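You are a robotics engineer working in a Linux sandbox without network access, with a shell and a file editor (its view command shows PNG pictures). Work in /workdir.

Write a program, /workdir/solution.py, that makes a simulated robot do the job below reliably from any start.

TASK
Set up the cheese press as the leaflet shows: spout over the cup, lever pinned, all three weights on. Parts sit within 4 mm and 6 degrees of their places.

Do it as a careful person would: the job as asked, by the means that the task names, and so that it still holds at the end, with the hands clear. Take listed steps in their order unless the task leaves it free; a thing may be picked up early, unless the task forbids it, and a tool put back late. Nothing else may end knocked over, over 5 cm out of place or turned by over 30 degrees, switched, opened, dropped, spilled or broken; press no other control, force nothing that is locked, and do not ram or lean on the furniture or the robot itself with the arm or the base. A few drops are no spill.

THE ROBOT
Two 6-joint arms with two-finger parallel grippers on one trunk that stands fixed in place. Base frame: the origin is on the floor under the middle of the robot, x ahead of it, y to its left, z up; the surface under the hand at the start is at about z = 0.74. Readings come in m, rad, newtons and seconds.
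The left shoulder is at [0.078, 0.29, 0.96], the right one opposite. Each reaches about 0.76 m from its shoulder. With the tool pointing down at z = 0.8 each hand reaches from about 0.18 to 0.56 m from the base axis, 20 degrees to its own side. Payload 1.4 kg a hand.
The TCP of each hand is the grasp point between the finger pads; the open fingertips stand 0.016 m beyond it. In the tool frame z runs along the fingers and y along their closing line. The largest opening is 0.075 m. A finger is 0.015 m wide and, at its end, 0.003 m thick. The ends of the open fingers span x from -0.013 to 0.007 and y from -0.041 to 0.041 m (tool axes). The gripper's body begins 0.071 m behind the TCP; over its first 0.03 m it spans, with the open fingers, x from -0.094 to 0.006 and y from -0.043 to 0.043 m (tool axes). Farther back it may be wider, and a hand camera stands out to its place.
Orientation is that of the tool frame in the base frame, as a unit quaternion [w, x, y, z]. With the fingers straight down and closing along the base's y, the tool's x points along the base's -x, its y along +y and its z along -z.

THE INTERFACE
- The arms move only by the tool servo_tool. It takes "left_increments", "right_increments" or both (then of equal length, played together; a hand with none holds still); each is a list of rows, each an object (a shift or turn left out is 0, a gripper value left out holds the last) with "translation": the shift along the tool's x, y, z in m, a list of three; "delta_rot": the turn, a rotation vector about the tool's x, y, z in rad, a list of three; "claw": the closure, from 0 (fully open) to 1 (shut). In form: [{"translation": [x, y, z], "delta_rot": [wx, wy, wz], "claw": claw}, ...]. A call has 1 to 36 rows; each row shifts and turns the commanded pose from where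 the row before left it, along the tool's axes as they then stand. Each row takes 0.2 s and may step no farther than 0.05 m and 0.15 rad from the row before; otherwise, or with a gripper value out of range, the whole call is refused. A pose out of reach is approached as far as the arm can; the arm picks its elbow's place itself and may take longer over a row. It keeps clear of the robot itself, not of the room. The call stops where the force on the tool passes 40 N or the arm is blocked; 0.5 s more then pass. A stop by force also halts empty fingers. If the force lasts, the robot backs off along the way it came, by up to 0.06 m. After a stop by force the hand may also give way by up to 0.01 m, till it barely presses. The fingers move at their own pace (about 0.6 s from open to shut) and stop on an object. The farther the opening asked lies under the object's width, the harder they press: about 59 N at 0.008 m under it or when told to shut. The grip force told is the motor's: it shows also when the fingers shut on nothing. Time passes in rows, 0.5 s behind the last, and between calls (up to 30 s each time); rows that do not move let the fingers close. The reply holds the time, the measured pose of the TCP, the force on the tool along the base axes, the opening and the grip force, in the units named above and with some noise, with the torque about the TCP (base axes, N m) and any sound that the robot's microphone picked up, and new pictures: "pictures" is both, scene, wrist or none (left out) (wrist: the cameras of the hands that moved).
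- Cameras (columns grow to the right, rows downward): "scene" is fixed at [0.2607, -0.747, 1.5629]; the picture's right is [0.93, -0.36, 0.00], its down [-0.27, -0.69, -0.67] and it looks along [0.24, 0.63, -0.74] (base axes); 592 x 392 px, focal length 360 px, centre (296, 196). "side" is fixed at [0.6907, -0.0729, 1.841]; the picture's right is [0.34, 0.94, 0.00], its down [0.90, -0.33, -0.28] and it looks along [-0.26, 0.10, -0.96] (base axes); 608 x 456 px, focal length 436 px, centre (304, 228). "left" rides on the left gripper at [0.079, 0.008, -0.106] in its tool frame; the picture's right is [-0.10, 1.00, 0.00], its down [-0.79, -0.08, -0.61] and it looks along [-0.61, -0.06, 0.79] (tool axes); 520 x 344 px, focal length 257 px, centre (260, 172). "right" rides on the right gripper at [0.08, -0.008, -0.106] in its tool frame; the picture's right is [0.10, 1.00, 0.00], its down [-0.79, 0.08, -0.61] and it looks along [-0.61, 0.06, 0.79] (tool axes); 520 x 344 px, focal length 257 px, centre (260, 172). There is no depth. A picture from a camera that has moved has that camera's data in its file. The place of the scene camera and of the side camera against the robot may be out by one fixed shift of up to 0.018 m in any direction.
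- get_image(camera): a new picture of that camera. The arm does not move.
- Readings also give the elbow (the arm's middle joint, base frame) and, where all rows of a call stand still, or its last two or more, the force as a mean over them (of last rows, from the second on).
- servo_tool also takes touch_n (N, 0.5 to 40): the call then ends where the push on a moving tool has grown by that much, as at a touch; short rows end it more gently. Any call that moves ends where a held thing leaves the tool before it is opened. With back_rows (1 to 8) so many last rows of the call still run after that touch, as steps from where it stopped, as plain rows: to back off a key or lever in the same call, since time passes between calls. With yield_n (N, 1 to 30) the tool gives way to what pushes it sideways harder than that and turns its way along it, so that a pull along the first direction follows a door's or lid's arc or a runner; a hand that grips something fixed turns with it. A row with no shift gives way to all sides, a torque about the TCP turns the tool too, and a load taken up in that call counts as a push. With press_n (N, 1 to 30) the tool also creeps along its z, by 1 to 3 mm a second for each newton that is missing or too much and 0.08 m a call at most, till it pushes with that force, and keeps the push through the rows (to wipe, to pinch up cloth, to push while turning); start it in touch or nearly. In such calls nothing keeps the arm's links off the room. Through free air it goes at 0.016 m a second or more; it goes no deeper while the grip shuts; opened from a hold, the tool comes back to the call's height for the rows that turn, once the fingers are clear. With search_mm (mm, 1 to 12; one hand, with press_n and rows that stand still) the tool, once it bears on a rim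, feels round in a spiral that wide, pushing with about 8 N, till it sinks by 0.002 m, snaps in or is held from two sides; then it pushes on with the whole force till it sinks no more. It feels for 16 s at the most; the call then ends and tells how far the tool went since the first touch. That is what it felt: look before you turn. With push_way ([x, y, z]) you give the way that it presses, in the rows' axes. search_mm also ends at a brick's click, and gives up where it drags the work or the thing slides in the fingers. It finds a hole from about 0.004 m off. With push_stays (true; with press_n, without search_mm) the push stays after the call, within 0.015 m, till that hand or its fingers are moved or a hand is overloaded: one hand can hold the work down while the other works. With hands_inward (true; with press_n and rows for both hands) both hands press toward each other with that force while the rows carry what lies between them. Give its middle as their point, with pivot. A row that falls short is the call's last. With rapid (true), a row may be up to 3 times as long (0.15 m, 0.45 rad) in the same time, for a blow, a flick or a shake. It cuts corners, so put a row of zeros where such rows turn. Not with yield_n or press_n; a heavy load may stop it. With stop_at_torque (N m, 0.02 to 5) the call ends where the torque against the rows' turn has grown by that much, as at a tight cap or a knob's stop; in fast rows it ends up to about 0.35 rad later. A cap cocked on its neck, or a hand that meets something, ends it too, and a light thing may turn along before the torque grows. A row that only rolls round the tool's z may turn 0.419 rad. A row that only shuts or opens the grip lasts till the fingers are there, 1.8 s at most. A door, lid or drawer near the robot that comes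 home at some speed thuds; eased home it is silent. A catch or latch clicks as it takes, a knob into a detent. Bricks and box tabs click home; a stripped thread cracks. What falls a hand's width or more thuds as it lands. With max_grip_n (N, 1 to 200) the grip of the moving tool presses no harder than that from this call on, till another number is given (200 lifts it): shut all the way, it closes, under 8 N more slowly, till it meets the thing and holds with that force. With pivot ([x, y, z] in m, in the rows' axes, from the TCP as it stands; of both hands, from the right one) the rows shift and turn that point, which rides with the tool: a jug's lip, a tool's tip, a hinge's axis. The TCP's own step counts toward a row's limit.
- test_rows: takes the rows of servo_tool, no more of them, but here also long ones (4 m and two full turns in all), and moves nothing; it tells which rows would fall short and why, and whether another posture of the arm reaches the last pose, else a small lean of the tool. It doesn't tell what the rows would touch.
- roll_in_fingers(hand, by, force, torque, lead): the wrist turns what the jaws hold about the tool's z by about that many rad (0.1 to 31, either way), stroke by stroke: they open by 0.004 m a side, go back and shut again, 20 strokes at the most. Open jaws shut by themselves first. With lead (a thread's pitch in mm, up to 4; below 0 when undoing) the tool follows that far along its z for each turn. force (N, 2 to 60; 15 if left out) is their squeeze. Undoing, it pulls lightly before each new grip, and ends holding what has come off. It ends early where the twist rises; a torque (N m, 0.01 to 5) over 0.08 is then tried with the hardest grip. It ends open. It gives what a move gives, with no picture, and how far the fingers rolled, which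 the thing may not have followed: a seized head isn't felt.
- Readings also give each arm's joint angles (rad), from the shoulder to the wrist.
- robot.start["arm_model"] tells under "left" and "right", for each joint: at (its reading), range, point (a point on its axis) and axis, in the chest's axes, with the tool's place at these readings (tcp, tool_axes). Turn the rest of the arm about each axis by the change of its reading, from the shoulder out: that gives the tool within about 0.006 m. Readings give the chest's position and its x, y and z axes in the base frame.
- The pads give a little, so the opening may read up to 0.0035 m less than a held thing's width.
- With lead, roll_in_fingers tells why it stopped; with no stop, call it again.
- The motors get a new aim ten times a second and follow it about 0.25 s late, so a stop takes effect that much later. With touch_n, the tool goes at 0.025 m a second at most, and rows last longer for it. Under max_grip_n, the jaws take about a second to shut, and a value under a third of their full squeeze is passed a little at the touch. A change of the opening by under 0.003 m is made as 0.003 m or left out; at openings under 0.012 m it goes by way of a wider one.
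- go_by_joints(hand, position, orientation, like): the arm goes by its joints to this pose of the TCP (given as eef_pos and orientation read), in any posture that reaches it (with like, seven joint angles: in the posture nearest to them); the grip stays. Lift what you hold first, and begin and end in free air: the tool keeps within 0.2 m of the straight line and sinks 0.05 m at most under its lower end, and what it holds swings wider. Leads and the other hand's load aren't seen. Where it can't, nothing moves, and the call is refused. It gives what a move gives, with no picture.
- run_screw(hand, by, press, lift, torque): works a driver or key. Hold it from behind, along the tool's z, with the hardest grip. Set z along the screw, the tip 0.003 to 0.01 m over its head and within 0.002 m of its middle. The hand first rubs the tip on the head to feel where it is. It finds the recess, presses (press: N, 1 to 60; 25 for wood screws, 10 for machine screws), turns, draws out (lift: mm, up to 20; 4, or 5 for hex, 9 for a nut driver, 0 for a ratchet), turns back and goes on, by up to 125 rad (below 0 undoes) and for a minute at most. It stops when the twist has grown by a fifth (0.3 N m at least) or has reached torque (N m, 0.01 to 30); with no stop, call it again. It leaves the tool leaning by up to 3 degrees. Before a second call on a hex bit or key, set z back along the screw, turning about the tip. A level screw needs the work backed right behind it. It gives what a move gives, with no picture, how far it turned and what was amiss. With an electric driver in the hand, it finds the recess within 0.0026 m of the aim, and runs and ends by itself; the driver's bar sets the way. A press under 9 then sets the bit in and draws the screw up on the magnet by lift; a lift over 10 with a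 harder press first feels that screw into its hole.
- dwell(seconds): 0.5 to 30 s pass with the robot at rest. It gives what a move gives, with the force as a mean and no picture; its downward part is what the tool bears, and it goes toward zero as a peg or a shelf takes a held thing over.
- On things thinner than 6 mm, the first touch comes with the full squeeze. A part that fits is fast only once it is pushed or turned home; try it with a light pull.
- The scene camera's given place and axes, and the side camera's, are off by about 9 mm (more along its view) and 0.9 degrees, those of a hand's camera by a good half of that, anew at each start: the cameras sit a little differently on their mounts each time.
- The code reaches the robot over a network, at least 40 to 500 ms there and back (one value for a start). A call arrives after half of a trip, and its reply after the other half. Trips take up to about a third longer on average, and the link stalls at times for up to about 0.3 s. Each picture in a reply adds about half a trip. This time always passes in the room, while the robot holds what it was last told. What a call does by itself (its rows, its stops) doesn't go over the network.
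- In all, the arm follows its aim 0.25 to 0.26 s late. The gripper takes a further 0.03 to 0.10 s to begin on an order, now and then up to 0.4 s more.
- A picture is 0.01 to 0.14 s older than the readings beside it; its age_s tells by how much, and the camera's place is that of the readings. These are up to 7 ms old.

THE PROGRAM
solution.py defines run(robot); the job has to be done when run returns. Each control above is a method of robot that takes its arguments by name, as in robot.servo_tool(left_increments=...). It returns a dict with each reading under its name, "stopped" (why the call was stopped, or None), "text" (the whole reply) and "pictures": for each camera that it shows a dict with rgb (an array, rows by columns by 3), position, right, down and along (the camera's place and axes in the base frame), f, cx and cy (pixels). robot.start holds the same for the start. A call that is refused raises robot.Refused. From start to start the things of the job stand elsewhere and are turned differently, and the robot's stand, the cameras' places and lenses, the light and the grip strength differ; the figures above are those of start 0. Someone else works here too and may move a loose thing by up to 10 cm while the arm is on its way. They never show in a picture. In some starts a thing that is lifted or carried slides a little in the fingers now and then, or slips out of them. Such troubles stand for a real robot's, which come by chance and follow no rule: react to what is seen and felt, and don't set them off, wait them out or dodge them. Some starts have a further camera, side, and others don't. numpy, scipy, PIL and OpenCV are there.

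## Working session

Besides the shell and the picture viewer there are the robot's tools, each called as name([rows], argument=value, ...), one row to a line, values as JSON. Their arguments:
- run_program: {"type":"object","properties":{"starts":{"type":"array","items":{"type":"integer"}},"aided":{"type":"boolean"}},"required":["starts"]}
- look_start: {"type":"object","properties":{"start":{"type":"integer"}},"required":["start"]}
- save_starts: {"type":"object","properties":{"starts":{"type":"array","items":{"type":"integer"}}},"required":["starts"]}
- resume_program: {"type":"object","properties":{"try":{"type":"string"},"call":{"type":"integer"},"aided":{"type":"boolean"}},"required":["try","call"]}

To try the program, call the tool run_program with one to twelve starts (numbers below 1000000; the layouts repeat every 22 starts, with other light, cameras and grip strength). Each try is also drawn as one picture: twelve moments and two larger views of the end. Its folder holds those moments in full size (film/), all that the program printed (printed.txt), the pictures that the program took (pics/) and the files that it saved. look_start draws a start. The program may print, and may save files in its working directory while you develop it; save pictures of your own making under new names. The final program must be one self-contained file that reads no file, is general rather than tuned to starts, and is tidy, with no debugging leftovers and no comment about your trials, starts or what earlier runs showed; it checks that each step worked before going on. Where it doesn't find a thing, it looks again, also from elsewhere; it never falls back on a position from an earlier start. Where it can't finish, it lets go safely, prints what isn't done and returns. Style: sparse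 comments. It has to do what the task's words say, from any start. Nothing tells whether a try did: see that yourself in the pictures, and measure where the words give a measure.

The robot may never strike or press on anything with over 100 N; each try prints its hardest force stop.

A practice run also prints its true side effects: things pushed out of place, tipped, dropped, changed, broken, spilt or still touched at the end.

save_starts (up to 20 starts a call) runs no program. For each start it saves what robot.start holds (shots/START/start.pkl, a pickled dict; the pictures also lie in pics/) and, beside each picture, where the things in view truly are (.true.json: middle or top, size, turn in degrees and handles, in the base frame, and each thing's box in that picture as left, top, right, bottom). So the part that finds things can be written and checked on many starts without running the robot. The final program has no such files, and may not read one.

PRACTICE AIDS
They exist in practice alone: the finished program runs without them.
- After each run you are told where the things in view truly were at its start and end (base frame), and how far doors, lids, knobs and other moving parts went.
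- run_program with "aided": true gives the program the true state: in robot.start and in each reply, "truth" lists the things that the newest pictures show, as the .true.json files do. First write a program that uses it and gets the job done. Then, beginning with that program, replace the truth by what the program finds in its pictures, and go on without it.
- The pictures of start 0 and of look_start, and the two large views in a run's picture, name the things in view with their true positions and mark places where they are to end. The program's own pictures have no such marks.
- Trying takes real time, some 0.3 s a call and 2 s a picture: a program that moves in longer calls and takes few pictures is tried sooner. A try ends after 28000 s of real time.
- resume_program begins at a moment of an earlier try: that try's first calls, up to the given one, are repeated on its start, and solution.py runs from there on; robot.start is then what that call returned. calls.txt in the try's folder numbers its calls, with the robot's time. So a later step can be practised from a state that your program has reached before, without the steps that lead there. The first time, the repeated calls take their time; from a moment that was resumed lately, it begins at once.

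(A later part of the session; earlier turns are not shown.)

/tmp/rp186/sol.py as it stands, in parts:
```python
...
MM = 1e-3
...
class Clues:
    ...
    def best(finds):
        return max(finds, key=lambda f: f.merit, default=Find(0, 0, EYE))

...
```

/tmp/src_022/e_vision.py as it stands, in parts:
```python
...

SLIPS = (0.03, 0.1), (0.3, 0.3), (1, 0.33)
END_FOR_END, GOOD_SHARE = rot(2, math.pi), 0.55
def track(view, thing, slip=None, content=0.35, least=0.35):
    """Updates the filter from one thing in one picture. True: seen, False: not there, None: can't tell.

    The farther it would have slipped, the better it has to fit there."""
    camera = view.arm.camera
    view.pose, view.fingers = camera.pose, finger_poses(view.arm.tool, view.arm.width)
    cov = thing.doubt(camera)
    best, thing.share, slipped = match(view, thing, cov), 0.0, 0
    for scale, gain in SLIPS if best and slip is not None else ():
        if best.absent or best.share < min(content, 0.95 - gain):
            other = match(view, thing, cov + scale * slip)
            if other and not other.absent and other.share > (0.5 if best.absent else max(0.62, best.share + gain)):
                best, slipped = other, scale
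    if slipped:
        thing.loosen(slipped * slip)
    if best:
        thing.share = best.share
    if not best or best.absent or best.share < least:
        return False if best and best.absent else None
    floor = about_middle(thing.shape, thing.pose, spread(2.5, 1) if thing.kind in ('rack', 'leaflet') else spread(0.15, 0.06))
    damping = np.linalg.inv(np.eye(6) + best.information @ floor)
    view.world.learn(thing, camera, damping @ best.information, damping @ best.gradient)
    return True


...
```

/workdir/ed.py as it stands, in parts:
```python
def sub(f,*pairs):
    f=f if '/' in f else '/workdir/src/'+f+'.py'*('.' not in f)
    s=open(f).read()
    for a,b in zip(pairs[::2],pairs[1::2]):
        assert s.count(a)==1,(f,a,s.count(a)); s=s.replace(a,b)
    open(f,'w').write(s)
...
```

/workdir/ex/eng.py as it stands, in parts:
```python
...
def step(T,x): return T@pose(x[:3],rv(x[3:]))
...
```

```bash
cd /workdir && cat src/j_job.py
```

```text
# ------------------------------------------------------------------ the job

class Step:
    """Where a part belongs on its support, how deep it goes in and with how much play; in mm and degrees."""

    def __init__(self, name, support, at, depth, play, marks=((0, 0, 0),), way=-Z, lean=0, watched=False, squeeze=200):
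        self.name, self.support, self.at, self.way = name, support, shift(*at), way
        self.depth, self.play, self.marks = depth * MM, play * MM, np.array(marks) * MM
        self.lean, self.watched, self.squeeze = lean * DEG, watched, squeeze


STEPS = [
    Step('cup', 'base', (0, -113, 5.5), 4.2, 2.0, squeeze=14),
    Step('pan', 'base', (0, 0, 48), 7, 1.3),
    Step('mold', 'pan', (0, 0, 4.5), 4.5, 1.3),
    Step('follower', 'mold', (0, 0, 37.3), 21.5, 2),
    Step('post', 'base', (90, 0, 26), 22, 1.5, [(0, -17, 0), (0, 17, 0)], lean=6.5, watched=True),
    Step('bar', 'base', (0, 0, 140), 68, 1.5, [(-90, 0, 0), (90, 0, 0)], watched=True),
    Step('plunger', 'bar', (0, 0, -16.5), 34.5, 1.5, [(-10, 0, 0), (10, 0, 0)], lean=6.5),
    Step('lever', 'base', (56, 0, 177), 31, 1.5, [(-146, 0, 0), (34, 0, 0)], watched=True),
    Step('pin', 'base', (-90, -8, 187), 42, 1.2, [(0, 33, 0), (0, 13, 0)], Y, watched=True),
    Step('spindle', 'lever', (145, 0, 1), 19, 1.2, lean=9, watched=True),
    *[Step(f'weight {n + 1}', 'spindle', (0, 0, 22 + 15 * n), 58 - 15 * n, 1.8) for n in range(3)]]
HOVER = 0.022
LEVER = Step('lever', 'base', (56, 0, 177), 0, 0, [(-146, 0, 10)])


class Fit:
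    """A held part on its way into its place."""

    stride, nudging = 11 * MM, 2.5

    def __init__(self, job, thing, step, berth):
        self.job, self.thing, self.step, self.berth = job, thing, step, berth
        self.arm, self.other = thing.holder, job.world.other(thing.holder)
        self.support, self.watched = job.world.things[step.support], False
        self.turn = thing.turns[turn_of(inv(berth.grip @ thing.local) @ thing.turns).argmin()]
        self.axes = job.seat(step)[:3, :3]
        self.way = self.axes @ step.way

    def target(self, gap, offset=EYE):
        return self.job.seat(self.step, gap) @ offset @ self.turn @ inv(self.thing.local)

    @property
    def marks(self):
        return apply(self.thing.local @ inv(self.turn), self.step.marks)

    @property
    def miss(self):
        return (apply(inv(self.job.seat(self.step)) @ self.arm.tool, self.marks) - self.step.marks).mean(0)

    @property
    def gap(self):
        return -self.miss @ self.step.way

    @property
    def seated(self):
        """Whether the part is all the way down, and in its place rather than beside it."""
        return self.gap < 3 * MM and norm(np.cross(self.miss, self.step.way)) < 5.5 * MM

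    def line_up(self, gap, within, most, offset=EYE):
        weights = np.eye(3) - 0.75 * bool(gap) * np.outer(self.way, self.way)
        self.job.bring(self.arm, self.target(gap, offset), within, self.marks, most, weights)

    def move(self, gap, offset=EYE, push=0.0, sideways=np.zeros(3)):
        return {self.arm: (self.target(gap, offset), push * self.way + self.axes @ sideways, self.marks.mean(0))}

    def observe(self):
        """Looks at the part and its support; tells whether the part was seen."""
        lever = self.job.world.things['lever']
        self.support.unsettle((0.15, 0.15, 0.05), (0.02, 0.02, 0.05))
        if self.thing.kind in ('spindle', 'weight'):
            lever.loosen(spread(0.1, (0.3, 0.3, 0.05)), lever.pose @ shift(-100, 0, 10))
        wanted = [self.support] + [self.other.held] * bool(self.other.held)
        seen = self.job.watch_load(self.arm, *wanted, free=self.gap > self.step.depth)
        seen = self.watched and self.thing in self.job.look(self.other, self.thing, *wanted) or seen
        if not self.job.world.base.known:
            raise Trouble('the base has moved')
        return seen

    def tip_in(self):
        """Leans the part so that a corner dips into the hole, and slides it against the far walls."""
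        depth, arm = self.step.depth, self.arm
        sides = unit(grid((-1, 1), (-1, 1), (0,)))
        leans = nudge(np.c_[0 * sides, np.cross(Z, sides) * self.step.lean])
        Q = arm.solve(self.target(depth, leans))
        k = np.argmin(np.minimum(strain(Q) + crowding(Room(arm).clearance(Q)), 50) + arm.world.random.random(4))
        start = pose(-sides[k] * (1.8 * MM + 0.1 * np.abs(self.step.marks).max())) @ leans[k]
        self.line_up(depth + 6 * MM, MM, 4, start)
        self.job.shove([self.move(depth - 4 * MM, start), self.move(depth - 2 * MM, start, 2)])
        self.job.shove([self.move(depth - 2 * MM, leans[k], 2, 4 * sides[k]),
                        self.move(depth - 5 * MM, between(EYE, leans[k], 2)[0], 3)])
        return self.gap < depth - 3 * MM

    def sway(self, gap, push, side):
        """A move that swings the part's tip to one side, about the mouth of the hole."""
        step = self.step
        mouth = pose(step.marks.mean(0) - step.way * max(step.depth - gap, 0))
        swing = nudge(np.r_[0, 0, 0, np.cross(step.way, side) * 1.5 * DEG])
        return self.move(gap, mouth @ swing @ inv(mouth), push, self.nudging * side)

    def press(self, push, wiggle=False):
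        gap, across = self.gap - np.sign(push) * 2 * MM, np.cross(self.step.way, X)
        angles = self.arm.world.random.uniform(0, 7) + 1.05 * np.arange(8 * wiggle)
        moves = [self.sway(gap, push, math.cos(a) * across + math.sin(a) * X) for a in angles]
        self.job.shove(moves + [self.sway(gap, push, 0 * X)], 0.006)
        self.job.shove([self.sway(self.gap - np.sign(push) * MM, 0, 0 * X)], 0.006)

    def slide(self, goal, patience=4):
        """Moves the part in or out, pressing and wiggling where it sticks; tells whether it got to that gap."""
        sign, stalls = np.sign(self.gap - goal), 0
        for _ in range(24):
            before, lead = self.gap, self.arm.lead
            left = sign * (before - goal)
            if left < 2.5 * MM or stalls > patience:
                break
            if stalls:
                self.press(sign * max(stalls, 2), stalls > 1)
                stalls = 0 if sign * (before - self.gap) > 1.5 * MM else stalls + 1
            else:
                stride = min(self.stride, max(6 * MM, left - 3 * MM), left + 2 * MM)
                self.job.glide(self.arm, self.target(before - sign * stride), 0.5, 4 * MM)
                if sign * (before - self.gap) < 0.4 * stride:
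                    self.arm.lead, stalls = lead, 1
        return left < 2.5 * MM

    def sink(self):
        home = self.slide(0)
        if home:
            self.press(1.5)
        return home

    def prepare(self, again):
        if self.step.watched or again:
            mouth = self.job.seat(self.step, self.step.depth) @ self.turn
            self.watched |= self.job.spot(self.other, self.thing, self.step, mouth)

    def enter(self):
        step = self.step
        self.line_up(step.depth + 9 * MM, 2 * MM, 2)
        if not self.observe():
            self.job.unsure = True
            raise Trouble('it is not seen in the hand')
        if self.thing.reversed:
            raise Trouble('it is the wrong way round')
        lead = self.arm.lead
        if not step.lean:
            self.line_up(step.depth + 4 * MM, 0.5 * step.play, 5)
        if not step.lean or self.tip_in():
            self.sink()
        for last in (False, True):
            self.arm.lead = lead
            self.job.glide(self.arm, self.arm.tool, 0)
            self.observe()
            if last or not 3 * MM < self.gap < step.depth - 3 * MM or not self.sink():
                return self.seated

    def withdraw(self):
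        """Draws the part out again, or leaves it where it is stuck."""
        with suppress(Trouble):
            if self.slide(self.step.depth + 6 * MM):
                return self.job.glide(self.arm, self.target(self.step.depth + HOVER), 0.3, 0.008)
        self.job.set_free(self.arm, self.berth, self.job.world.base)
        raise Trouble('it is stuck')

    def run(self):
        job = self.job
        job.travel(self.arm, self.arm.solve(self.target(self.step.depth + HOVER)))
        seen = self.observe()
        if not seen:
            job.check_load(self.arm)
        for attempt in range(4):
            try:
                self.prepare(attempt or not seen)
                if self.enter():
                    break
            except Trouble:
                if self.arm.emptied or self.gap > self.step.depth + 3 * MM:
                    raise
                if self.seated:
                    break
                self.withdraw()
                raise
            self.withdraw()
        else:
            raise Trouble('it does not go in')
        job.set_free(self.arm, self.berth, self.support)
        seen = [self.thing in job.look(arm, self.thing, self.support) for arm in (self.arm, self.other)[:1 + self.watched]]
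        if not (any(seen) and job.in_place(self.thing, self.step)):
            self.thing.unsettle(1.5, 2)
            self.thing.known = bool(job.look_over([self.thing], self.support, 2))


class PinFit(Fit):
    """Once the pin is in the front prong, the other hand holds the lever level until the pin has passed through it."""

    stride, nudging = 8 * MM, 1.5

    def observe(self):
        self.job.cradle()
        return super().observe()

    def take_lever(self):
        job, lever = self.job, self.job.world.things['lever']
        room = Room(self.other, [lever], self.arm.solve(self.target(0)))
        fits = berths(self.other, lever, lever.pose, grips_for(lever), 0.01 * UP, room=room)
        cost = fits.cost + 6 * np.abs(fits.grip[:, 0, 3] + 0.1) + job.dislike(lever.pose @ fits.grip)
        if np.isinf(cost.min()):
            raise Trouble('the lever cannot be held')
        job.take(self.other, lever, some(fits, cost.argmin()), 200)
        self.lever = Fit(job, lever, LEVER, self.other.berth)

    def lever_offset(self, right, up):
        """Moves the lever's hole by some millimetres; the lever rocks on the plunger."""
        return shift(right - 56) @ rot(1, up / 90) @ shift(56)

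    def sway(self, gap, push, side):
        move = super().sway(gap, push, side)
        if self.other.held:
            move.update(self.lever.move(0, self.tap @ self.lever_offset(2 * side[0], 2 * side[2]), 0, -1.2 * side))
        return move

    def thread(self):
        """Tries the lever at its reckoned place and round it, until the pin passes."""
        self.observe()
        self.take_lever()
        for n, tap in enumerate(((0, 0), (0, 0), (0, -2), (0, 2), (2, 0), (-2, 0))):
            self.tap = self.lever_offset(*tap)
            for _ in range(1 if n else 2):
                self.observe()
                self.lever.line_up(0, 0.6 * MM, 4, self.tap)
            if self.slide(19 * MM, 3) or self.gap < 24 * MM:
                break
            self.slide(34 * MM, 3)
        self.job.set_free(self.other, self.other.berth, self.job.world.base)
        self.lever.thing.fitted = True
        self.prepare(True)
        self.observe()
        return self.gap < 28 * MM

    def sink(self):
        return (self.gap < 28 * MM or self.slide(33.5 * MM) and self.thread()) and super().sink()


class Job(Pilot):
    unsure, shunned, reason = False, (), 'it would not stay'

    def seat(self, step, gap=0.0):
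        T = self.world.things[step.support].pose @ pose(-gap * step.way) @ step.at
        if step.support in ('pan', 'mold'):
            T = pose(np.r_[self.world.base.pose[:2, 3] - T[:2, 3], 0] / 2) @ T
        return T

    def misfit(self, thing, step):
        """How far a part is from its place, by what angle it leans and by what angle it is turned."""
        off = inv(self.seat(step)) @ thing.pose
        axis = 1 if thing.kind == 'pin' else 2
        centre = np.zeros(3) if thing.kind == 'pan' else thing.shape.middle
        return (norm(apply(off, centre) - centre), math.acos(min(off[axis, axis], 1)),
                turn_of(off @ thing.turns).min() if len(thing.turns) < 3 else 0.0)

    def in_place(self, thing, step, within=3.5 * MM):
        far, lean, turn = self.misfit(thing, step)
        return (thing.known and far < within + 4 * MM * (thing.kind == 'lever') and turn < 5 * DEG
                and lean < (3 if step.depth < 8 * MM else 5.5) * DEG)

    def cradle(self):
        """Takes in that the forks keep the lever in line."""
        self.world.assume(self.world.things['lever'], self.world.base, self.seat(LEVER), spread((50, 0.6, 50), (2, 20, 0.3)))

    def settle(self, thing, step):
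        """Takes in that a part is in its place."""
        thing.fitted, seat = True, self.seat(step)
        thing.attach(self.world.things[step.support])
        if thing.kind == 'lever':
            self.cradle()
        elif thing.kind not in ('pin', 'spindle'):
            level = seat @ thing.turns[turn_of(inv(thing.pose) @ seat @ thing.turns).argmin()]
            self.world.assume(thing, thing.parent, level, spread((step.play / MM,) * 2 + (1,), (0.5, 0.5, 90)))

    def dislike(self, tools):
        """A cost for the poses near those at which a grip has just failed."""
        return sum(1.5 * ((turn_of(inv(T) @ tools) < 0.3) & (norm(T[:3, 3] - tools[:, :3, 3], axis=1) < 0.03))
                   for T in self.shunned)

    def take(self, arm, thing, berth, squeeze):
        """Goes round a thing, watching it on the way, and grips it; a hand that holds it lets go."""
        def target(gap):
            return thing.pose @ pose(gap * berth.way) @ berth.grip

        planned, seen, giver = target(0), False, thing.holder
        self.shunned += planned,
        self.travel(arm, arm.solve(target(STANDOFF)), berth.opening)
        for gap, within in ((0.02, 3 * MM), (0, 1.3 * MM)):
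            seen |= thing in self.look(arm, thing)
            off = twist_of(inv(planned) @ target(0))
            if not thing.known or norm(off[:3]) > 7 * MM or norm(off[3:]) > 9 * DEG:
                if gap == 0:
                    self.glide(arm, pose(planned[:3, :3] @ inv(berth.grip)[:3, :3] @ berth.way * STANDOFF) @ planned)
                self.shunned = ()
                raise Trouble('it has moved')
            if not seen:
                thing.known = bool(thing.holder) or thing.fitted
                raise Trouble('it is not to be seen')
            self.bring(arm, target(gap), within)
        self.grip(arm, 0, max_grip_n=squeeze)
        T = thing.pose
        if not -5.5 * MM < arm.width - berth.width < 4 * MM:
            self.let_go(arm, berth, T)
            thing.unsettle(5, 5)
            raise Trouble('the grip is amiss')
        if giver:
            self.grip(giver, giver.berth.opening, max_grip_n=200)
            giver.held = None
        else:
            thing.origin = T
        self.hold(arm, thing, berth)
        self.shunned = ()
        if giver:
            self.let_go(giver, giver.berth, T)

    def hold(self, arm, thing, berth):
        """Takes in that the thing is now centred between this hand's fingers."""
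< truncated lines 326-351 >
...watch_load(arm)
        if thing.share < GOOD_SHARE and self.face(other, [thing]):
            self.look(other, thing)
            if thing.share < GOOD_SHARE:
                regain(self.views[-1], thing)
            self.park(other)

    def spot(self, arm, thing, step, T):
        """Brings the free hand's camera to where it best sees the part meet its support."""
        world, worker = self.world, thing.holder
        support, marks = world.things[step.support], apply(T, step.marks)
        lateral, centre = np.eye(3) - 0.7 * np.outer(*[support.pose[:3, :3] @ step.way] * 2), marks.mean(0)
        shifts = np.concatenate([lateral @ np.c_[np.eye(3), -skew(mark - centre)] for mark in marks])

        def information(eye):
            doubt = 0
            for each, turn in ((thing, 15), (support, 0.3)):
                sight = eye.sight(each.shape, each.pose, eye.screens(each), 200)
                A = sight.rates(np.zeros(6))[2] @ adjoint(inv(each.pose) @ pose(centre))
                weight = 0.05 * sight.weight * np.exp(-(cdist(apply(each.pose, sight.rows[:, 0]), marks).min(1) / 0.055) ** 2)
                doubt = doubt + np.linalg.inv(A.T @ (A * weight[:, None]) + np.linalg.inv(spread(10, turn)))
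            return np.linalg.inv(doubt)

        own = information(Eye(world, worker, worker.tool, worker.width)) + np.linalg.inv(spread(2, 2))
        seats = np.array([self.seat(step, gap) for gap in (0, step.depth / 2)])
        path = worker.solve(seats @ inv(self.seat(step)) @ T @ inv(thing.local))
        path = path[slack(path) > 0]
        beads = body_beads(worker.frames(path), WIDEST).reshape(-1, 3)
        return self.view_from(
            arm, viewpoints(arm, marks, 0.15, 0.34),
            lambda eye, _: 1 / np.trace(shifts @ np.linalg.solve(own + information(eye), shifts.T)),
            (beads, np.tile(GIRTH, len(path))) if len(path) else None)

    def set_free(self, arm, berth, parent=None):
        thing, arm.held = arm.held, None
        T = arm.tool @ inv(berth.grip)
        self.glide(arm, arm.tool, 0)
        thing.attach(parent)
        thing.unsettle(1, 1.5)
        self.let_go(arm, berth, T)

    def put_down(self, arm, thing, T, berth):
        """Sets the held thing on the table at the pose T."""
        turn = berth.grip @ thing.local
        self.travel(arm, arm.solve(shift(z=35) @ T @ berth.grip))
        self.check_load(arm)
        with suppress(Trouble):
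            self.bring(arm, shift(z=8) @ T @ turn @ inv(thing.local), 2 * MM)
            self.glide(arm, shift(z=-6) @ T @ turn @ inv(thing.local), 0, 4 * MM)
        self.set_free(arm, berth)
        lay_down(thing, 3)
        if thing not in self.look(arm, thing):
            thing.known = False
            self.seek(thing, thing.middle)

    def hand_over(self, giver, thing, move, squeeze):
        self.travel(giver, giver.solve(move.at @ inv(thing.local)))
        self.check_load(giver)
        giver.berth = move.berth
        self.take(self.world.other(giver), thing, move.second, squeeze)

    def convey(self, thing, move, lift, squeeze):
        """Makes a planned move, unless only the last part of the way is left; tells whether it did."""
        arm = move.arm
        self.park(self.world.other(arm))
        if not thing.holder:
            self.take(arm, thing, move.first, squeeze)
            self.glide(arm, pose(lift) @ arm.tool, 0.5, 0.01)
            self.check_load(arm)
        elif move.kind == 'relay':
            self.put_down(arm, thing, move.at, move.berth)
            self.unsure = False
        elif move.kind == 'handover':
            self.hand_over(arm, thing, move, squeeze)
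        else:
            return False
        return True

    def choose(self, thing, goal, carry, lift, fitters, askew=False):
        """Plans the next move, with more grips to choose from if the usual ones won't do."""
        for thing.awkward in (False, True):
            move = plan(thing, goal, carry, lift, fitters, self.dislike, askew)
            if move and move.cost < 9:
                break
        return move

    def way_back(self, thing):
        """The next move that returns a held thing to where it was picked up."""
        move = self.choose(thing, shift(z=3) @ thing.origin, LIFT, LIFT, self.world.arms, True)
        return move._replace(kind='relay', at=thing.origin) if move and move.kind == 'fit' else move

    def advance(self, thing, step, aside):
        """Makes the next move that brings a part nearer to its place, or aside; tells whether it has been laid aside."""
        world, seat, holder = self.world, self.seat(step), thing.holder
        carry = -(seat[:3, :3] @ step.way) * (step.depth + HOVER)
        lodged = world.things[step.support].fitted or step.support == 'base'
        lift = carry if lodged and norm(thing.pose[:3, 3] - seat[:3, 3]) < step.depth + 0.01 else LIFT
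        fitters = [] if aside or self.unsure else [world.left] if thing.kind == 'pin' else world.arms
        move = self.choose(thing, seat, carry, lift, fitters)
        if holder and not move:
            move = fitters and self.choose(thing, seat, carry, lift, []) or self.way_back(thing)
        if not move:
            if holder or np.isfinite(effort(thing)) or not (self.make_room(thing) or self.rake(thing)):
                thing.known = bool(holder)
                raise Trouble('no way to grip it')
        elif not self.convey(thing, move, lift, step.squeeze):
            (PinFit if thing.kind == 'pin' else Fit)(self, thing, step, move.berth).run()
            if not self.in_place(thing, step):
                raise Trouble('it is not in its place')
        return aside and holder and not thing.holder

    def locate(self, *things):
        for thing in (self.world.base, *things):
            if not thing.known:
                self.seek(thing, thing.middle if thing.middle[2] > 0.7 else None)

    def mount(self, step, aside=False):
        """Brings a part to its place, or out of the way, whatever happens to it meanwhile."""
        thing, troubles, self.shunned = self.world.things[step.name], 0, ()
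        for _ in range(24):
            try:
                self.locate(thing)
                if thing.reversed:
                    thing.reset(thing.local @ END_FOR_END, spread(1, 0.5), thing.parent)
                    thing.votes = 8.0
                if not aside and not thing.holder and self.in_place(thing, step):
                    self.settle(thing, step)
                    return True
                if self.advance(thing, step, aside):
                    return True
            except Trouble as trouble:
                self.recover(thing, trouble)
                troubles += 1
                self.unsure |= troubles % 3 == 0 and bool(thing.holder)
            if troubles > (2 if aside and not thing.holder else 9):
                break
        return False

    def recover(self, thing, trouble):
        self.reason = trouble
        for arm in self.world.arms:
            held = arm.held
            if held and arm.emptied:
                held.attach(None)
                arm.held, held.known, self.unsure = None, False, False
            elif held and held is not thing:
                with suppress(Trouble):
                    self.set_free(arm, arm.berth, self.world.base)
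                held.fitted = thing.kind == 'pin'

    def loose(self):
        pairs = [(step, self.world.things[step.name]) for step in STEPS]
        return [(step, thing) for step, thing in pairs if thing.known and not thing.fitted]

    def make_room(self, thing):
        """Lays aside the nearest loose part that hinders a grip on a thing; tells whether there was one."""
        others = [pair for pair in self.loose() if pair[1] is not thing]
        others.sort(key=lambda pair: norm(pair[1].middle - thing.middle))
        for n, (step, _) in enumerate(others[:5]):
            if np.isfinite(effort(thing, [other for _, other in others[:n + 1]])):
                return np.isfinite(effort(others[n][1])) and self.mount(step, True)
        return False

    def push(self, thing, lever, T, stroke):
        """Brings the held lever to the pose T behind a thing and begins a stroke, with the other hand watching."""
        arm, other, before, way = lever.holder, self.world.other(lever.holder), thing.middle, unit(stroke)
        self.travel(arm, arm.solve(shift(z=25) @ T @ inv(lever.local)))
        self.watch_load(arm, thing)
        path = arm.solve(pose(np.array([0 * way, 0.06 * way])) @ T @ inv(lever.local))
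        watched = self.face(other, [thing], (body_beads(arm.frames(path), WIDEST).reshape(-1, 3), np.tile(GIRTH, 2)))
        if watched:
            self.look(other, thing, lever)
        if not thing.known or norm(thing.middle - before) > 0.01:
            raise Trouble('it has moved')
        T = pose((thing.middle - before) * (1, 1, 0)) @ T @ inv(lever.local)
        tip = max(apply(lever.local, grid((-0.163, 0.163), (0,), (0.01,))), key=norm)
        self.bring(arm, shift(z=5) @ T, 2 * MM, tip[None])
        for length in (0.01, 0.03, 0.05):
            self.glide(arm, pose(length * way) @ T, 0.4, 3 * MM)
        self.glide(arm, pose(0.03 * way + 0.02 * UP) @ T, 0)
        thing.local = pose(0.04 * way) @ thing.local
        thing.unsettle((5, 5, 0), (0, 0, 15))
        thing.known = watched and thing in self.look(other, thing) and thing.share > GOOD_SHARE

    def rake(self, thing):
        """Pushes a thing that no hand can grip to a handier place, with the end of the lever; tells whether it is there."""
        step, lever = next((pair for pair in self.loose() if pair[1].kind == 'lever'), (None, thing))
        for _ in range(30 * (lever is not thing)):
            try:
                self.locate(lever, thing)
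                found = effort(thing, [other for _, other in self.loose()]) > 5 and sweep(thing, lever)
                move = found and self.choose(lever, *found, LIFT, self.world.arms)
                if not move:
                    break
                if not self.convey(lever, move, LIFT, step.squeeze):
                    self.push(thing, lever, *found)
            except Trouble as trouble:
                self.recover(lever, trouble)
        return lever is not thing and bool(lever.holder) and self.mount(step, True)

    def clear_the_way(self):
        """Lays aside the parts that the growing press would put out of reach."""
        world, places, built, gone = self.world, {'base': self.world.base.pose}, [], []
        for step in STEPS:
            thing = world.things[step.name]
            if built and thing.known and not thing.fitted and effort(thing, gone, built) > min(effort(thing) + 3, 30):
                self.mount(step, True)
            places[step.name] = places[step.support] @ step.at
            built.append((thing.shape, places[step.name]))
            gone.append(thing)

    def unburden(self, thing):
        """Lays aside what lies on a part."""
        for step, other in self.loose():
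            if thing.known and other is not thing:
                P = apply(pose(np.outer((0.3, 0.6, 1), LIFT)) @ thing.pose, thing.shape.probes)
                if gaps_to(other.shape, other.pose, P, 0).min() < 0:
                    self.mount(step, True)

    def look_over(self, things, beside, least=1):
        """Looks at some things from fresh places, until each was seen so many times; gives those that were seen."""
        counts = dict.fromkeys(things, 0)
        for arm in self.world.arms * 2:
            wanted = [thing for thing in things if counts[thing] < least and thing.known]
            if wanted:
                self.park(self.world.other(arm))
                if self.face(arm, wanted):
                    for thing in set(self.look(arm, beside, *wanted)) & set(wanted):
                        counts[thing] += 1
        return [thing for thing in things if counts[thing] and thing.known]

    def mind_the_spout(self):
        """Turns the pan back, under whatever it bears, if it has been knocked round."""
        pan, step = self.world.things['pan'], STEPS[1]
        for _ in range(3):
            if not pan.fitted or self.misfit(pan, step)[2] < 4 * DEG:
                return
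            move = self.choose(pan, self.seat(step), 0 * UP, 0 * UP, self.world.arms)
            with suppress(Trouble):
                if move and move.kind == 'fit':
                    self.park(self.world.other(move.arm))
                    self.take(move.arm, pan, move.first, 30)
                    for _ in range(2):
                        for T in between(pan.pose, self.seat(step), 1 + int(self.misfit(pan, step)[2] / 0.1)):
                            self.bring(move.arm, T @ inv(pan.local), 1.5 * MM, most=3)
                        self.watch_load(move.arm, free=False)
            if pan.holder:
                self.set_free(move.arm, move.berth, self.world.base)
                pan.fitted = True
                self.look(move.arm, pan, self.world.base)

    def inspect(self):
        """Looks the press over; a part that is not in its place counts as loose again."""
        things = [self.world.things[step.name] for step in STEPS]
        for thing in things:
            thing.unsettle(0.3, 0.2)
        seen = self.look_over(things, self.world.base)
        self.mind_the_spout()
        for step, thing in zip(STEPS, things):
            thing.known = thing in seen
            thing.fitted = self.in_place(thing, step, 5 * MM)

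    def assemble(self):
        things = [self.world.things[step.name] for step in STEPS]
        self.clear_the_way()
        for _ in range(3):
            for n, (step, thing) in enumerate(zip(STEPS, things)):
                if not thing.fitted:
                    if n and any(later.fitted for later in things[n:]):
                        raise Trouble(f'the {step.name} has shifted')
                    self.unburden(thing)
                    if not self.mount(step):
                        raise Trouble(f'{step.name}: {self.reason}')
                    self.mind_the_spout()
            self.inspect()
            if all(thing.fitted for thing in things):
                return

    def finish(self):
        """Lays down whatever is still held and takes the hands away."""
        for step in STEPS:
            if self.world.things[step.name].holder:
                self.mount(step, True)
        for arm in self.world.arms * 2:
            with suppress(Trouble):
                if arm.held:
                    self.set_free(arm, arm.berth)
                self.park(arm)


def run(robot):
    job = Job(robot)
    try:
        job.survey()
        job.assemble()
    except Trouble as trouble:
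        print('Stopped:', trouble)
    job.finish()
    missing = [step.name for step in STEPS if not job.world.things[step.name].fitted]
    print('Not done: ' + ', '.join(missing) if missing else 'The press is set up.')
```

```bash
cd /workdir && cat src/h_plan.py
```

```text
# ------------------------------------------------------------ planning grips

X, Y, Z = np.eye(3)
STANDOFF, LIFT = 0.055, 0.045 * UP
DEEP, MIDDLE, TIP, EDGE = (-2, 0, 0), (-1, 0, 6), (1.5, 0, 9.5), (-3, 0, 11)

# point between the pads, closing line, width, spots on the pad that may meet the point, cost
PINCHES = {
    'cup': [((0, 0, 23), X, 52.7, [DEEP, MIDDLE], 0), ((0, 0, 10), X, 51.2, [MIDDLE], 2)],
    'pan': [((*(59.15 * way[:2]), 12.5), way, 3.5, [(-4, 0, 8), TIP], 0)
            for way in rot(2, np.arange(24) * 15 * DEG)[:, :3, 0]] + [((0, -80, 6.5), X, 20, [TIP], 3)],
    'mold': [((42.8, 0, z), X, 5, [(-4, 0, 8), TIP], cost) for z, cost in ((47, 0), (50, 0.2))]
    + [((40, 0, 29.4), Z, 58.8, [DEEP], 3)],
    'follower': [((0, 0, 23), X, 31.8, [MIDDLE, TIP], 0), ((30, 0, 5.9), Z, 11.8, [MIDDLE], 3)],
    'post': [((0, 0, z), way, width, [DEEP], cost) for z, cost in ((55, 0.2), (78, 0), (100, 0.1))
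             for way, width in ((X, 34), (Y, 46))] + [
        ((0, 0, z), way, width, [DEEP], cost) for z, cost in ((134, 0.6), (165, 1.5)) for way, width in ((X, 22), (Y, 34))],
    'bar': [((x, 0, 11), Y, 52, [MIDDLE, TIP], x / 90) for x in (0, 25, 55)]
    + [((45, y, 9), Z, 18, [MIDDLE], 0) for y in (-13, 13)] + [((110, 0, 11), X, 16.2, [TIP], 2)],
    'plunger': [((0, 0, z), way, width, [DEEP], cost) for z, cost in ((56, 0), (62, 0.1), (68, 0.4))
                for way, width in ((X, 22), (Y, 34))]
    + [((0, 0, 25), way, 20, [DEEP, MIDDLE], 1) for way in (X, Y)],
    'lever': [((x, 0, z), Y, 14, spots, abs(x) / 90 + cost) for x in (-90, -45, 0, 45, 90)
              for z, spots, cost in ((11, [MIDDLE, TIP], 0), (15, [TIP], 0.8))]
    + [((x, 0, 10), Z, 20, [MIDDLE, TIP], abs(x) / 200) for x in (-101, -11, 85)],
    'pin': [((0, -23, 0), X, 20, [MIDDLE, TIP], 0), ((0, -23, 1.5), X, 20, [TIP], 0.2), ((0, 12, 0), X, 7.8, [TIP], 2.5)],
    'spindle': [((0, 0, z), X, 8.6, [DEEP, MIDDLE, TIP], cost) for z, cost in ((38, 0.1), (50, 0), (68, 0.5))]
    + [((0, 0, 8), X, 7.6, [MIDDLE, TIP], 2), ((0, 0, 20.5), X, 40, [MIDDLE], 2.5), ((17, 0, 20.5), Z, 3, [TIP], 4)],
    'weight': [((0, 0, z), X, 52, [MIDDLE, TIP], cost) for z, cost in ((8, 0), (10.5, 0.2), (12.5, 1.2))]
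    + [((17, 0, 7.5), Z, 15, [MIDDLE], 1)],
}
Grips = namedtuple('Grips', 'poses widths costs')
SKEWABLE = {'post': 2, 'plunger': 2, 'lever': 0}  # the axis about which closing fingers may turn it square
Berth = namedtuple('Berth', 'cost grip width opening way held')
Move = namedtuple('Move', 'cost arm first kind at berth second', defaults=(None,))


def some(rows, index):
    return type(rows)(*(column[index] for column in rows))


def grips_for(thing):
    return pinches(thing, thing.awkward)


@functools.lru_cache(None)
def pinches(thing, finely):
    """Poses of the tool, in a thing's frame, in which the fingers fit round it."""
    rows, angles = [], np.arange(0, 360, 5 if finely else 15) * DEG
    for point, way, width, spots, cost in PINCHES[thing.kind]:
        across = unit(np.cross(way, Z)) if abs(way[2]) < 0.5 else X
        at = pose(np.array(point) * MM, np.c_[across, way, np.cross(across, way)])
        for (rank, spot), flip, angle in itertools.product(enumerate(spots + [EDGE] * finely), (0, math.pi), angles):
            tool = at @ rot(1, angle) @ rot(2, flip) @ inv(shift(*spot))
            rows.append((tool, width * MM, cost + 0.15 * rank + 2 * (spot is EDGE)))
    grips = Grips(*map(np.array, zip(*rows)))
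    shut, parted = (gaps_to(thing.shape, EYE, hand_beads(grips.poses, grips.widths + more), HAND[:, 3])
                    for more in (0, 14 * MM))
    grips = grips._replace(costs=grips.costs + np.maximum(-shut / MM - 0.5, 0) * 0.3)
    grips = some(grips, (shut > -2.5 * MM) & (parted > MM))
    twins = cdist((thing.turns[len(thing.turns) // 2] @ grips.poses).reshape(-1, 16), grips.poses.reshape(-1, 16))
    return some(grips, ~np.tril(twins < 1e-6, -1).any(1))


def strain(Q):
    room, wrist = slack(Q), (Q[..., 4] - HALF) ** 2 + Q[..., 5] ** 2
    return np.where(room > 0.05, 2 * np.maximum(1 - room / 0.35, 0) ** 2 + 0.03 * wrist, np.inf)


def crowding(gaps, least=2.5 * MM):
    cost = 2 * np.maximum(1 - gaps / (13 * MM), 0) ** 2 + 2 * np.maximum(least - gaps, 0) / MM
    return np.where(gaps > least - 3 * MM, cost, np.inf)


def berths(arm, thing, T, grips, carry, askew=False, room=None):
    """For each grip, the best way to take or leave a thing at the pose T, from which it moves by carry."""
    room, count = room or Room(arm, [thing], arm.world.other(arm).home), len(grips.costs)
    angles = np.array((0, -14, 14, -27, 27) if askew and thing.kind in SKEWABLE else (0,)) * DEG
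    centre = pose(thing.shape.middle)
    skews = centre @ rot(SKEWABLE.get(thing.kind, 2), np.repeat(angles, len(thing.turns))) @ inv(centre)
    held = np.tile(thing.turns, (len(angles), 1, 1))[:, None] @ grips.poses
    G, extra = skews[:, None] @ held, 9 * np.repeat(angles, len(thing.turns)) ** 2 + 0.5 * (turn_of(skews) > 0.1)
    Q = arm.solve(pose(np.outer((0, 0.3, 0.65, 1), carry))[:, None, None] @ T @ G)
    cost = strain(Q).max(0) + extra[:, None]
    ok = np.isfinite(cost)
    cost[ok] += crowding(room.clearance(Q[0][ok], np.broadcast_to(grips.widths, ok.shape)[ok] + 12 * MM))
    turn = np.argsort(cost, axis=0)[:3 if count > 5 else 8]
    turn, index = (a[np.isfinite(cost[turn, np.arange(count)])] for a in np.broadcast_arrays(turn, np.arange(count)))
    best = Berth(np.full(count, np.inf), grips.poses.copy(), grips.widths, np.zeros(count), np.zeros((count, 3)),
                 grips.poses.copy())
    if not len(index):
        return best
    G, held, Q, widths = G[turn, index], held[turn, index], Q[:, turn, index], grips.widths[index]
    cost = strain(Q).max(0) + extra[turn] + 0.5 * crowding(room.clearance(Q, widths).min(0))
    for way, more in itertools.product((-G[:, :3, 2], np.tile(T[2, :3], (len(G), 1))), (32 * MM, 15 * MM)):
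        path, opening = pose(np.multiply.outer((0, 0.22, 0.5, 1), way) * STANDOFF) @ G, np.minimum(widths + more, WIDEST)
        own = gaps_to(thing.shape, EYE, hand_beads(path, opening), HAND[:, 3]).min(0)
        Q = arm.solve(T @ path)
        Q[:, (own < -2 * MM) | np.isinf(cost)] = np.nan
        total = (cost + 0.4 * crowding(own, MM) + crowding(room.clearance(Q, opening).min(0))
                 + 0.5 * strain(Q).max(0) + 0.2 * (more < 0.02))
        for i in np.flatnonzero(np.isfinite(total)):
            if total[i] < best.cost[index[i]]:
                for column, values in zip(best, (total, G, widths, opening, way, held)):
                    column[index[i]] = values[i]
    return best


def cheapest(grips, costs, most):
    """The best grips, each with its whole cost, and their numbers."""
    index = np.argsort(grips.costs + costs)[:most]
    index = index[np.isfinite(costs[index])]
    return some(grips._replace(costs=grips.costs + costs), index), index


def relays(thing, givers, takers, up=None):
    """Ways to put a thing down on the table, so that it can be taken again in a better grip; up is in its own axes."""
    rests, world, turns = resting_poses(thing.shape), thing.world, thing.turns
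    rests = rests[apply(rests, thing.shape.probes)[..., 2].max(1) < 0.2]
    rest = rests[np.argmax(rests[:, 2, :3] @ (up if up is not None else X if thing.kind == 'spindle' else Z))]
    ahead, wide, pitch, margin = (0.64, 0.52, 10, 0.012) if thing.awkward else (0.56, 0.44, 20, 0.02)
    x, y, yaw = grid(np.arange(0.26, ahead, 0.04), np.arange(-wide, wide + 0.01, 0.04),
                     np.arange(0, 360, pitch if len(turns) < 24 or abs(rest[2, 2]) < 0.9 else 360) * DEG).T
    spots = pose(np.c_[x, y, 0 * x + TABLE]) @ rot(2, yaw) @ rest
    spots[:, :2, 3] -= apply(spots, thing.shape.centre[None])[:, 0, :2] - np.c_[x, y]
    P = apply(spots, thing.shape.skin[:40])
    gaps = clearances(thing, P)
    across, behind = apply(inv(world.base.pose), spots[:, :3, 3]).T[:2]
    off_the_press = (behind < -0.1) | (np.abs(across - 0.05) > 0.26)
    index = np.flatnonzero((gaps > margin) & (world.top.beyond(P).max(1) < -0.02) & off_the_press)
    index = world.random.permutation(index)[:500]
    spots, total, sides = spots[index], 0.5 * np.maximum(1 - gaps[index] / FAR, 0), []
    for farther in () if takers else (0.05, 0.1, 0.15):
        total += 1 - clearances(thing, P[index] + farther * X) / FAR
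    parties = [(givers, shift(z=3)), (takers, EYE)][:1 + bool(takers)]
    for options, above_rest in parties:
        sides.append([])
        for arm, grips in options.items():
            hand = hand_beads(above_rest @ rest @ turns[:, None] @ grips.poses, grips.widths)
            above = (hand[..., 2] - HAND[:, 3]).min(-1) > 0
            index = np.flatnonzero(above.any(0))[:10]
            if len(index):
                turn, k = np.nonzero(above[:, index])
                cost = strain(arm.solve(spots[:, None] @ turns[turn] @ grips.poses[index[k]])) + grips.costs[index[k]]
                sides[-1].append((arm, index, cost.min(1)))
        total = total + np.min([cost for _, _, cost in sides[-1]] + [np.full(len(spots), np.inf)], axis=0)
    for _ in range(7):
        if not np.isfinite(total).any():
            return
        i, found = total.argmin(), []
        total += 1.0 * (norm(spots[:, :3, 3] - spots[i, :3, 3], axis=1) < 0.07)
        for (options, above_rest), side in zip(parties, sides):
            arm, index, _ = min(side, key=lambda option: option[2][i])
            grips = some(options[arm], index)
            fits = berths(arm, thing, above_rest @ spots[i], grips, 0.04 * UP)
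            k = np.argmin(grips.costs + fits.cost)
            found.append((grips.costs[k] + fits.cost[k], arm, index[k], some(fits, k)))
        yield Move(sum(option[0] for option in found), found[0][1], found[0][2], 'relay', spots[i], found[0][3])


def handovers(thing, giver, gives, takes):
    """Ways to pass a thing to the other hand; the berths are those of the giver and of the taker."""
    world, turns = thing.world, thing.turns[::1 + len(thing.turns) // 12]
    taker, random, few = world.other(giver), world.random, np.r_[0:2 * len(FINGER_BEADS):2, -len(HAND_BEADS):0]
    G = (turns[:, None] @ takes.poses).reshape(-1, 4, 4)
    widths, costs = np.tile(takes.widths, len(turns)), np.tile(takes.costs, len(turns))
    opening, steps = np.minimum(widths + 30 * MM, WIDEST), pose(np.outer((0, -0.5, -1), Z) * STANDOFF)[:, None]
    given = np.minimum(gives.widths + 24 * MM, WIDEST)
    path = hand_beads(G @ steps, opening)
    costs = costs + crowding(gaps_to(thing.shape, EYE, path, HAND[:, 3]).min(0), MM) / 3
    hands = [hand_beads(T @ steps[:, 0], width)[:, few].reshape(-1, 3) for T, width in zip(gives.poses, given)]
    gaps = np.array([gaps_between(path[:, :, few], HAND[few, 3], hand, np.tile(HAND[few, 3], 3)).min(0) for hand in hands])
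    pairs = crowding(gaps / 1.7 - 6 * MM) + gives.costs[:, None] + costs
    i, j = np.unravel_index(np.argsort(pairs, axis=None)[:60], pairs.shape)
    n = 2500
    tools = pose(random.uniform((0.3, -0.15, 0.86), (0.55, 0.15, 1.1), (n, 3))) @ heading(
        *random.uniform((-40, 10, -115), (90, 105, 115), (n, 3)).T * np.c_[[taker.side, 1, 1]])
    tools = tools[slack(taker.solve(tools)) > 0.25][:900]
    at = tools[:, None] @ inv(G[j])
    total = pairs[i, j] + strain(taker.solve(tools))[:, None] + strain(giver.solve(at @ gives.poses[i]))
    total += (1 - at[..., 2, 2]) * (1 if thing.kind == 'mold' else 0.15)
    total += (4 * (tools[:, 2, 3] - 0.95) + (world.top.beyond(tools[:, :3, 3]) > -0.08))[:, None]
    rooms = [Room(arm, [thing], world.other(arm).home) for arm in (giver, taker)]
    for a, b in zip(*np.unravel_index(np.argsort(total + 0.3 * random.random(total.shape), axis=None)[:60], total.shape)):
        T, first, second = at[a, b], gives.poses[i[b]], G[j[b]]
        Q = [arm.solve(T @ grip @ steps[:, 0]) for arm, grip in ((giver, first), (taker, second))]
        if np.isinf(total[a, b] + strain(np.array(Q)).max()):
            continue
        P = body_beads(giver.frames(Q[0]), given[i[b]]), body_beads(taker.frames(Q[1]), opening[j[b]])
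        gaps = [room.clearance(q, WIDEST).min() for room, q in zip(rooms, Q)]
        gaps += [rooms[0].gaps(apply(T, thing.shape.probes), 0)]
        gaps += [gaps_to(thing.shape, T, p[:, :LINKS], RADII[:LINKS]).min() for p in P]
        gaps += [gaps_between(p[:, :LINKS], GIRTH[:LINKS], o[0], GIRTH).min() + 0.012 for p, o in (P, P[::-1])]
        yield Move(total[a, b] + crowding(min(gaps) / 2.7, 6 * MM), giver, i[b], 'handover', T,
                   Berth(0, first, gives.widths[i[b]], given[i[b]], -first[:3, 2], first),
                   Berth(0, second, widths[j[b]], opening[j[b]], -second[:3, 2], second))


def pickups(arm, thing, lift, room=None):
    """The grips in which an arm has a thing or can take it, and their berths."""
    if thing.holder:
        own = Grips(inv(thing.local)[None], np.array([arm.width]), np.zeros(1))
        return own, Berth(np.zeros(1), own.poses, own.widths, own.widths, Z[None], own.poses)
    return grips_for(thing), berths(arm, thing, thing.pose, grips_for(thing), lift, True, room)


def effort(thing, without=(), imagined=()):
    """What it would cost to pick a thing up without some things in its way, and with some other shapes."""
    costs = []
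    for arm in thing.world.arms:
        room = Room(arm, [thing, *without], thing.world.other(arm).home)
        room.shapes += imagined
        grips, first = pickups(arm, thing, LIFT, room)
        costs.append((grips.costs + first.cost).min())
    return min(costs)


def strokes_for(thing):
    """Straight pushes that bring a thing on toward a handy place, the best first."""
    shifts = grid(np.arange(-30, 31), np.arange(-30, 31), (0,)) / 100
    at = thing.middle + shifts
    gaps = clearances(thing, apply(thing.pose, thing.shape.probes[::3]) + shifts[:, None])
    gaps = np.minimum(gaps, -0.05 - thing.world.top.beyond(at)).reshape(61, 61)
    crowd = np.clip(1 - gaps / 0.025, 0, 5) ** 2
    far = np.min([norm((at - arm.foot[:3, 3])[:, :2], axis=1) for arm in thing.world.arms], 0).clip(0.55)
    rest, toll = (far + np.maximum(0.32 - at[:, 0], 0)).reshape(61, 61) + 0.1 * crowd, 0.001 + 0.004 * crowd
    for n in range(80):
        rest = np.minimum(rest, cv2.erode(rest, cv2.getStructuringElement(n % 2, (3, 3))) + toll)
    angles, lengths = grid(np.arange(0, 360, 5) * DEG, (0.04, 0.08, 0.13, 0.19)).T
    strokes = rot(2, angles)[:, :3, 0] * lengths[:, None]
    i, j, _ = np.round(30 + 100 * np.multiply.outer(np.linspace(0.1, 1, 12), strokes)).astype(int).transpose(2, 0, 1)
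    gain = rest[30, 30] - rest[i[-1], j[-1]] - 70 * lengths * toll[i, j].mean(0)
    gain[gaps[i, j].min(0) < min(0.004, gaps[30, 30] - 2 * MM)] = 0
    return strokes[np.argsort(-gain)[:(gain > 0).sum()]]


def sweep(thing, lever):
    """A pose of the lever, and a stroke with which its end pushes a thing near its foot; None if there is none."""
    P, centre = apply(thing.pose, thing.shape.probes), apply(thing.pose, thing.shape.centre)
    tall, probes, grips, options = P[:, 2].max() > TABLE + 0.04, lever.shape.probes, grips_for(lever), []
    flank = grid((-90, 90), (8, 18, 28) + (40, 55) * (not tall), (0,))
    butt = grid((-22, 0, 22) + (158, 180, 202) * (not tall), (48, 60, 72), (-90, 90))
    yaw, slope, roll = np.r_[flank, butt].T * DEG
    attitudes = rot(2, yaw) @ rot(1, slope) @ rot(0, roll) @ shift(z=-10)
    for stroke in strokes_for(thing)[:30:2]:
        way = unit(stroke)
        for T in np.r_[attitudes, attitudes @ END_FOR_END]:
            T = rot(2, math.atan2(way[1], way[0])) @ T
            L = apply(T, probes)
            floor = L[:, 2].min()
            T = pose(np.r_[(centre - L[L[:, 2] < floor + 9 * MM].mean(0))[:2], TABLE + MM - floor]) @ T
            backs = pose(-np.outer(np.arange(0.01, 0.12, 0.003), way)) @ T
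            T = backs[np.argmax(gaps_to(thing.shape, thing.pose, apply(backs, probes), 0) > 0.01)]
            path = apply(pose(np.outer(np.linspace(0, 1, 8), stroke + 0.01 * way)) @ T, probes)
            if min(gaps_to(t.shape, t.pose, path, 0).min() for t in thing.world.known() if t not in (thing, lever)) > 8 * MM:
                toil = min((berths(arm, lever, T, grips, stroke).cost + grips.costs).min() for arm in thing.world.arms)
                if lever.holder:
                    toil = min(toil + 5, berths(lever.holder, lever, T, pickups(lever.holder, lever, LIFT)[0], stroke).cost[0])
                options += [(toil - 20 * norm(stroke), T, stroke)] * int(np.isfinite(toil))
        if len(options) > 12 or any(option[0] < 0 for option in options):
            break
    return min(options, key=lambda option: option[0])[1:] if options else None


def plan(thing, goal, carry, lift, fitters, dislike, askew):
    """The best next move toward the goal, or None; its field 'first' is the berth at which to take the thing.

    Without fitters, the thing is only to be laid aside."""
    holder, moves, givers, firsts = thing.holder, [], {}, {}
    finals = {arm: berths(arm, thing, goal, grips_for(thing), carry, askew) for arm in fitters}
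    for arm in [holder] if holder else thing.world.arms:
        own, first = pickups(arm, thing, lift)
        first.cost[:] += dislike(thing.pose @ first.grip)
        givers[arm], numbers = cheapest(own, first.cost, 24)
        firsts[arm] = some(first, numbers)
        if arm in fitters:
            final = berths(arm, thing, goal, own, carry, askew) if holder else finals[arm]
            cost = own.costs + first.cost + final.cost
            k = cost.argmin()
            moves.append(Move(cost[k], arm, some(first, k), 'fit', goal, some(final, k)))
    if all(move.cost > (6 if holder else 3.5) for move in moves):
        takers = {arm: cheapest(grips_for(thing), finals[arm].cost, 30)[0] for arm in fitters}
        more = [move._replace(cost=move.cost + 2) for move in relays(thing, givers, takers)]
        for arm in givers:
            takes = takers.get(thing.world.other(arm))
            if takes and len(takes.costs) and len(givers[arm].costs):
                more += [move._replace(cost=move.cost + 3.5) for move in handovers(thing, arm, givers[arm], takes)]
        if thing.awkward and not any(np.isfinite(move.cost) for move in moves + more):
            more = list(relays(thing, givers, {}, thing.pose[2, :3]))
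        moves += [move._replace(first=some(firsts[move.arm], move.first)) for move in more]
    return min((move for move in moves if np.isfinite(move.cost)), key=lambda move: move.cost, default=None)
```

```bash
cd /workdir && python - <<'E'
from ed import *
sub('j_job', "self.step.way)) < 5.5 * MM", "self.step.way)) < 6 * MM")
sub('e_vision', "SLIPS = (0.03, 0.1), (0.3, 0.3), (1, 0.33)", "SLIPS = (0.03, 0.07, 0.55), (0.3, 0.3, 0.62), (1, 0.33, 0.62)",
 "for scale, gain in SLIPS if", "for scale, gain, enough in SLIPS if",
 "max(0.62, best.share + gain)", "max(enough, best.share + gain)")
E
grep -n "SLIPS\|enough" src/e_vision.py; grep -n "6 \* MM$" src/j_job.py; cat t_mock.py | head -80
```

```text
253:SLIPS = (0.03, 0.07, 0.55), (0.3, 0.3, 0.62), (1, 0.33, 0.62)
265:    for scale, gain, enough in SLIPS if best and slip is not None else ():
268:            if other and not other.absent and other.share > (0.5 if best.absent else max(enough, best.share + gain)):
61:        return self.gap < 3 * MM and norm(np.cross(self.miss, self.step.way)) < 6 * MM
"""t_mock.py L...: the whole job on a kinematic stand-in, without vision; prints troubles"""
from t_plan import *
import S as M, traceback
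V=os.environ.get('V')
class Mock:
    class Refused(Exception): pass
    def __init__(s,job): s.job=job; s.clock=0; s.cmd={a:chain(a.side,a.q)[6] for a in job.world.arms}; s.width={a:.075 for a in job.world.arms}; s.q={a:a.q for a in job.world.arms}
    def servo_tool(s,max_grip_n=None,**k):
        r={'stopped':None}
        assert len({len(v) for v in k.values()})==1
        for a in s.cmd:
            for row in k.get(a.name+'_increments',[]):
                t=np.r_[row.get('translation',[0]*3),row.get('delta_rot',[0]*3)]
                if norm(t[:3])>.05 or norm(t[3:])>.15: raise s.Refused('step %s'%t)
                s.cmd[a]=s.cmd[a]@nudge(t); q=joints_for(a.side,s.cmd[a])
                if not ((q>LOW)&(q<HIGH)).all(): r['reach']=1; break
                q=q-a.load(chain(a.side,q))/STIFFNESS; s.q[a]=q-np.clip(q-s.q[a],-FRICTION,FRICTION)
                f=getattr(s.job,'fit',None)
                if f and f.arm is a:
                    T=a.frames(s.q[a])[6]@a.local; gap=-(apply(inv(s.job.seat(f.step))@T,f.marks)-f.step.marks).mean(0)@f.step.way if a.held else 0
                    if -.02<gap<0 and norm((T@f.thing.local)[:3,3]-s.job.seat(f.step)[:3,3])<.02: s.q[a]=a.solve(pose(gap*f.way)@T)
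                if 'claw' in row: s.width[a]=.075*(1-row['claw']) or s.job.expect
            T=chain(a.side,s.q[a])[6]; x,y,z,w=Rotation.from_matrix(T[:3,:3]).as_quat()
            r.update({a.name+'_joint angles':np.insert(s.q[a],2,0),a.name+'_eef_pos':T[:3,3],a.name+'_orientation':[w,x,y,z],a.name+'_width':s.width[a]})
        s.clock+=.2*len(next(iter(k.values())))+.9
        return r
class MJ(Job):
    def look(s,arm,*wanted):
        for t in wanted: t.share=.9
        s.robot.clock+=.3; return list(wanted)
    def take(s,arm,thing,berth,*a):
        s.expect=berth.width; s.say('take',thing,arm); return super().take(arm,thing,berth,*a)
    def recover(s,thing,e): s.out.append('TROUBLE %s: %s @%s'%(thing.name,e,'<'.join(f.name for f in traceback.extract_tb(e.__traceback__)[:0:-1][:4]))); super().recover(thing,e)
    def put_down(s,arm,thing,*a): s.say('down',thing,arm); return super().put_down(arm,thing,*a)
    def seek(s,thing,*a): s.out.append('SEEK '+thing.name); thing.known=True
    def look_over(s,things,*a): return things
    def set_free(s,arm,berth,parent=None):
        t=arm.held; f=getattr(s,'fit',None); g=f and f.thing is t and f.gap
        T=t.pose; super().set_free(arm,berth,parent)
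        if g and abs(g)<.004: t.local=inv(t.parent.pose)@pose(g*f.way)@T
    def say(s,what,thing,arm):
        if V: s.out.append('%s %s %s %.0f'%(what,thing.name[:3],arm.name[0],s.robot.clock))
    def mount(s,step,aside=False):
        if aside: s.out.append('ASIDE '+step.name)
        return super().mount(step,aside)
_run=Fit.run
def _r(s):
    s.job.fit=s
    try: return _run(s)
    finally: s.job.fit=None
Fit.run=_r
_mv=Fit.move
Fit.move=lambda s,gap,offset=EYE,push=0.,sideways=np.zeros(3): _mv(s,gap,offset,push*1e-3,sideways*1e-3)
def mock(s):
    w=world_of(s); j=MJ.__new__(MJ); j.robot=type('R',(),{'start':tl.start(s)}); MJ.__init__(j,j.robot); j.world=w; j.out=[]
    for a in w.arms: a.command=a.reading=chain(a.side,a.q)[6]; a.width=.075
    j.robot=Mock(j); return j
def mock_from(path,L=0):
    from lv import checkpoint
    j=mock(L); j.world=w=checkpoint(path).world
    for a in w.arms: a.command=a.reading=chain(a.side,a.q)[6]; a.lead=np.zeros(6)
    j.robot=Mock(j)
    for a in w.arms: j.robot.width[a]=a.width
    return j
def finish_mock(j,tag=''):
    t0=time.process_time()
    try: j.assemble(); j.finish()
    except Trouble as e: j.out.append('STOP %s'%e)
    except Exception: j.out.append(traceback.format_exc()[-900:])
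    o=[x for i,x in enumerate(j.out) if x not in j.out[:i]]
    print('%s %.0fs cpu %.0f left %s | '%(tag,j.robot.clock,time.process_time()-t0,[st.name for st in STEPS if not j.world.things[st.name].fitted][:1])+' | '.join(o),flush=True)
if __name__=='__main__':
  for s in map(int,sys.argv[1:]):
    t0=time.process_time(); j=mock(s)
    for t in j.world.things.values():
        if not t.known and t.name!='rack': j.out.append('unknown '+t.name)
    try: j.assemble(); j.finish()
    except Trouble as e: j.out.append('STOP %s'%e)
    except Exception: j.out.append(traceback.format_exc()[-900:])
    o=[x for i,x in enumerate(j.out) if x not in j.out[:i]]
```

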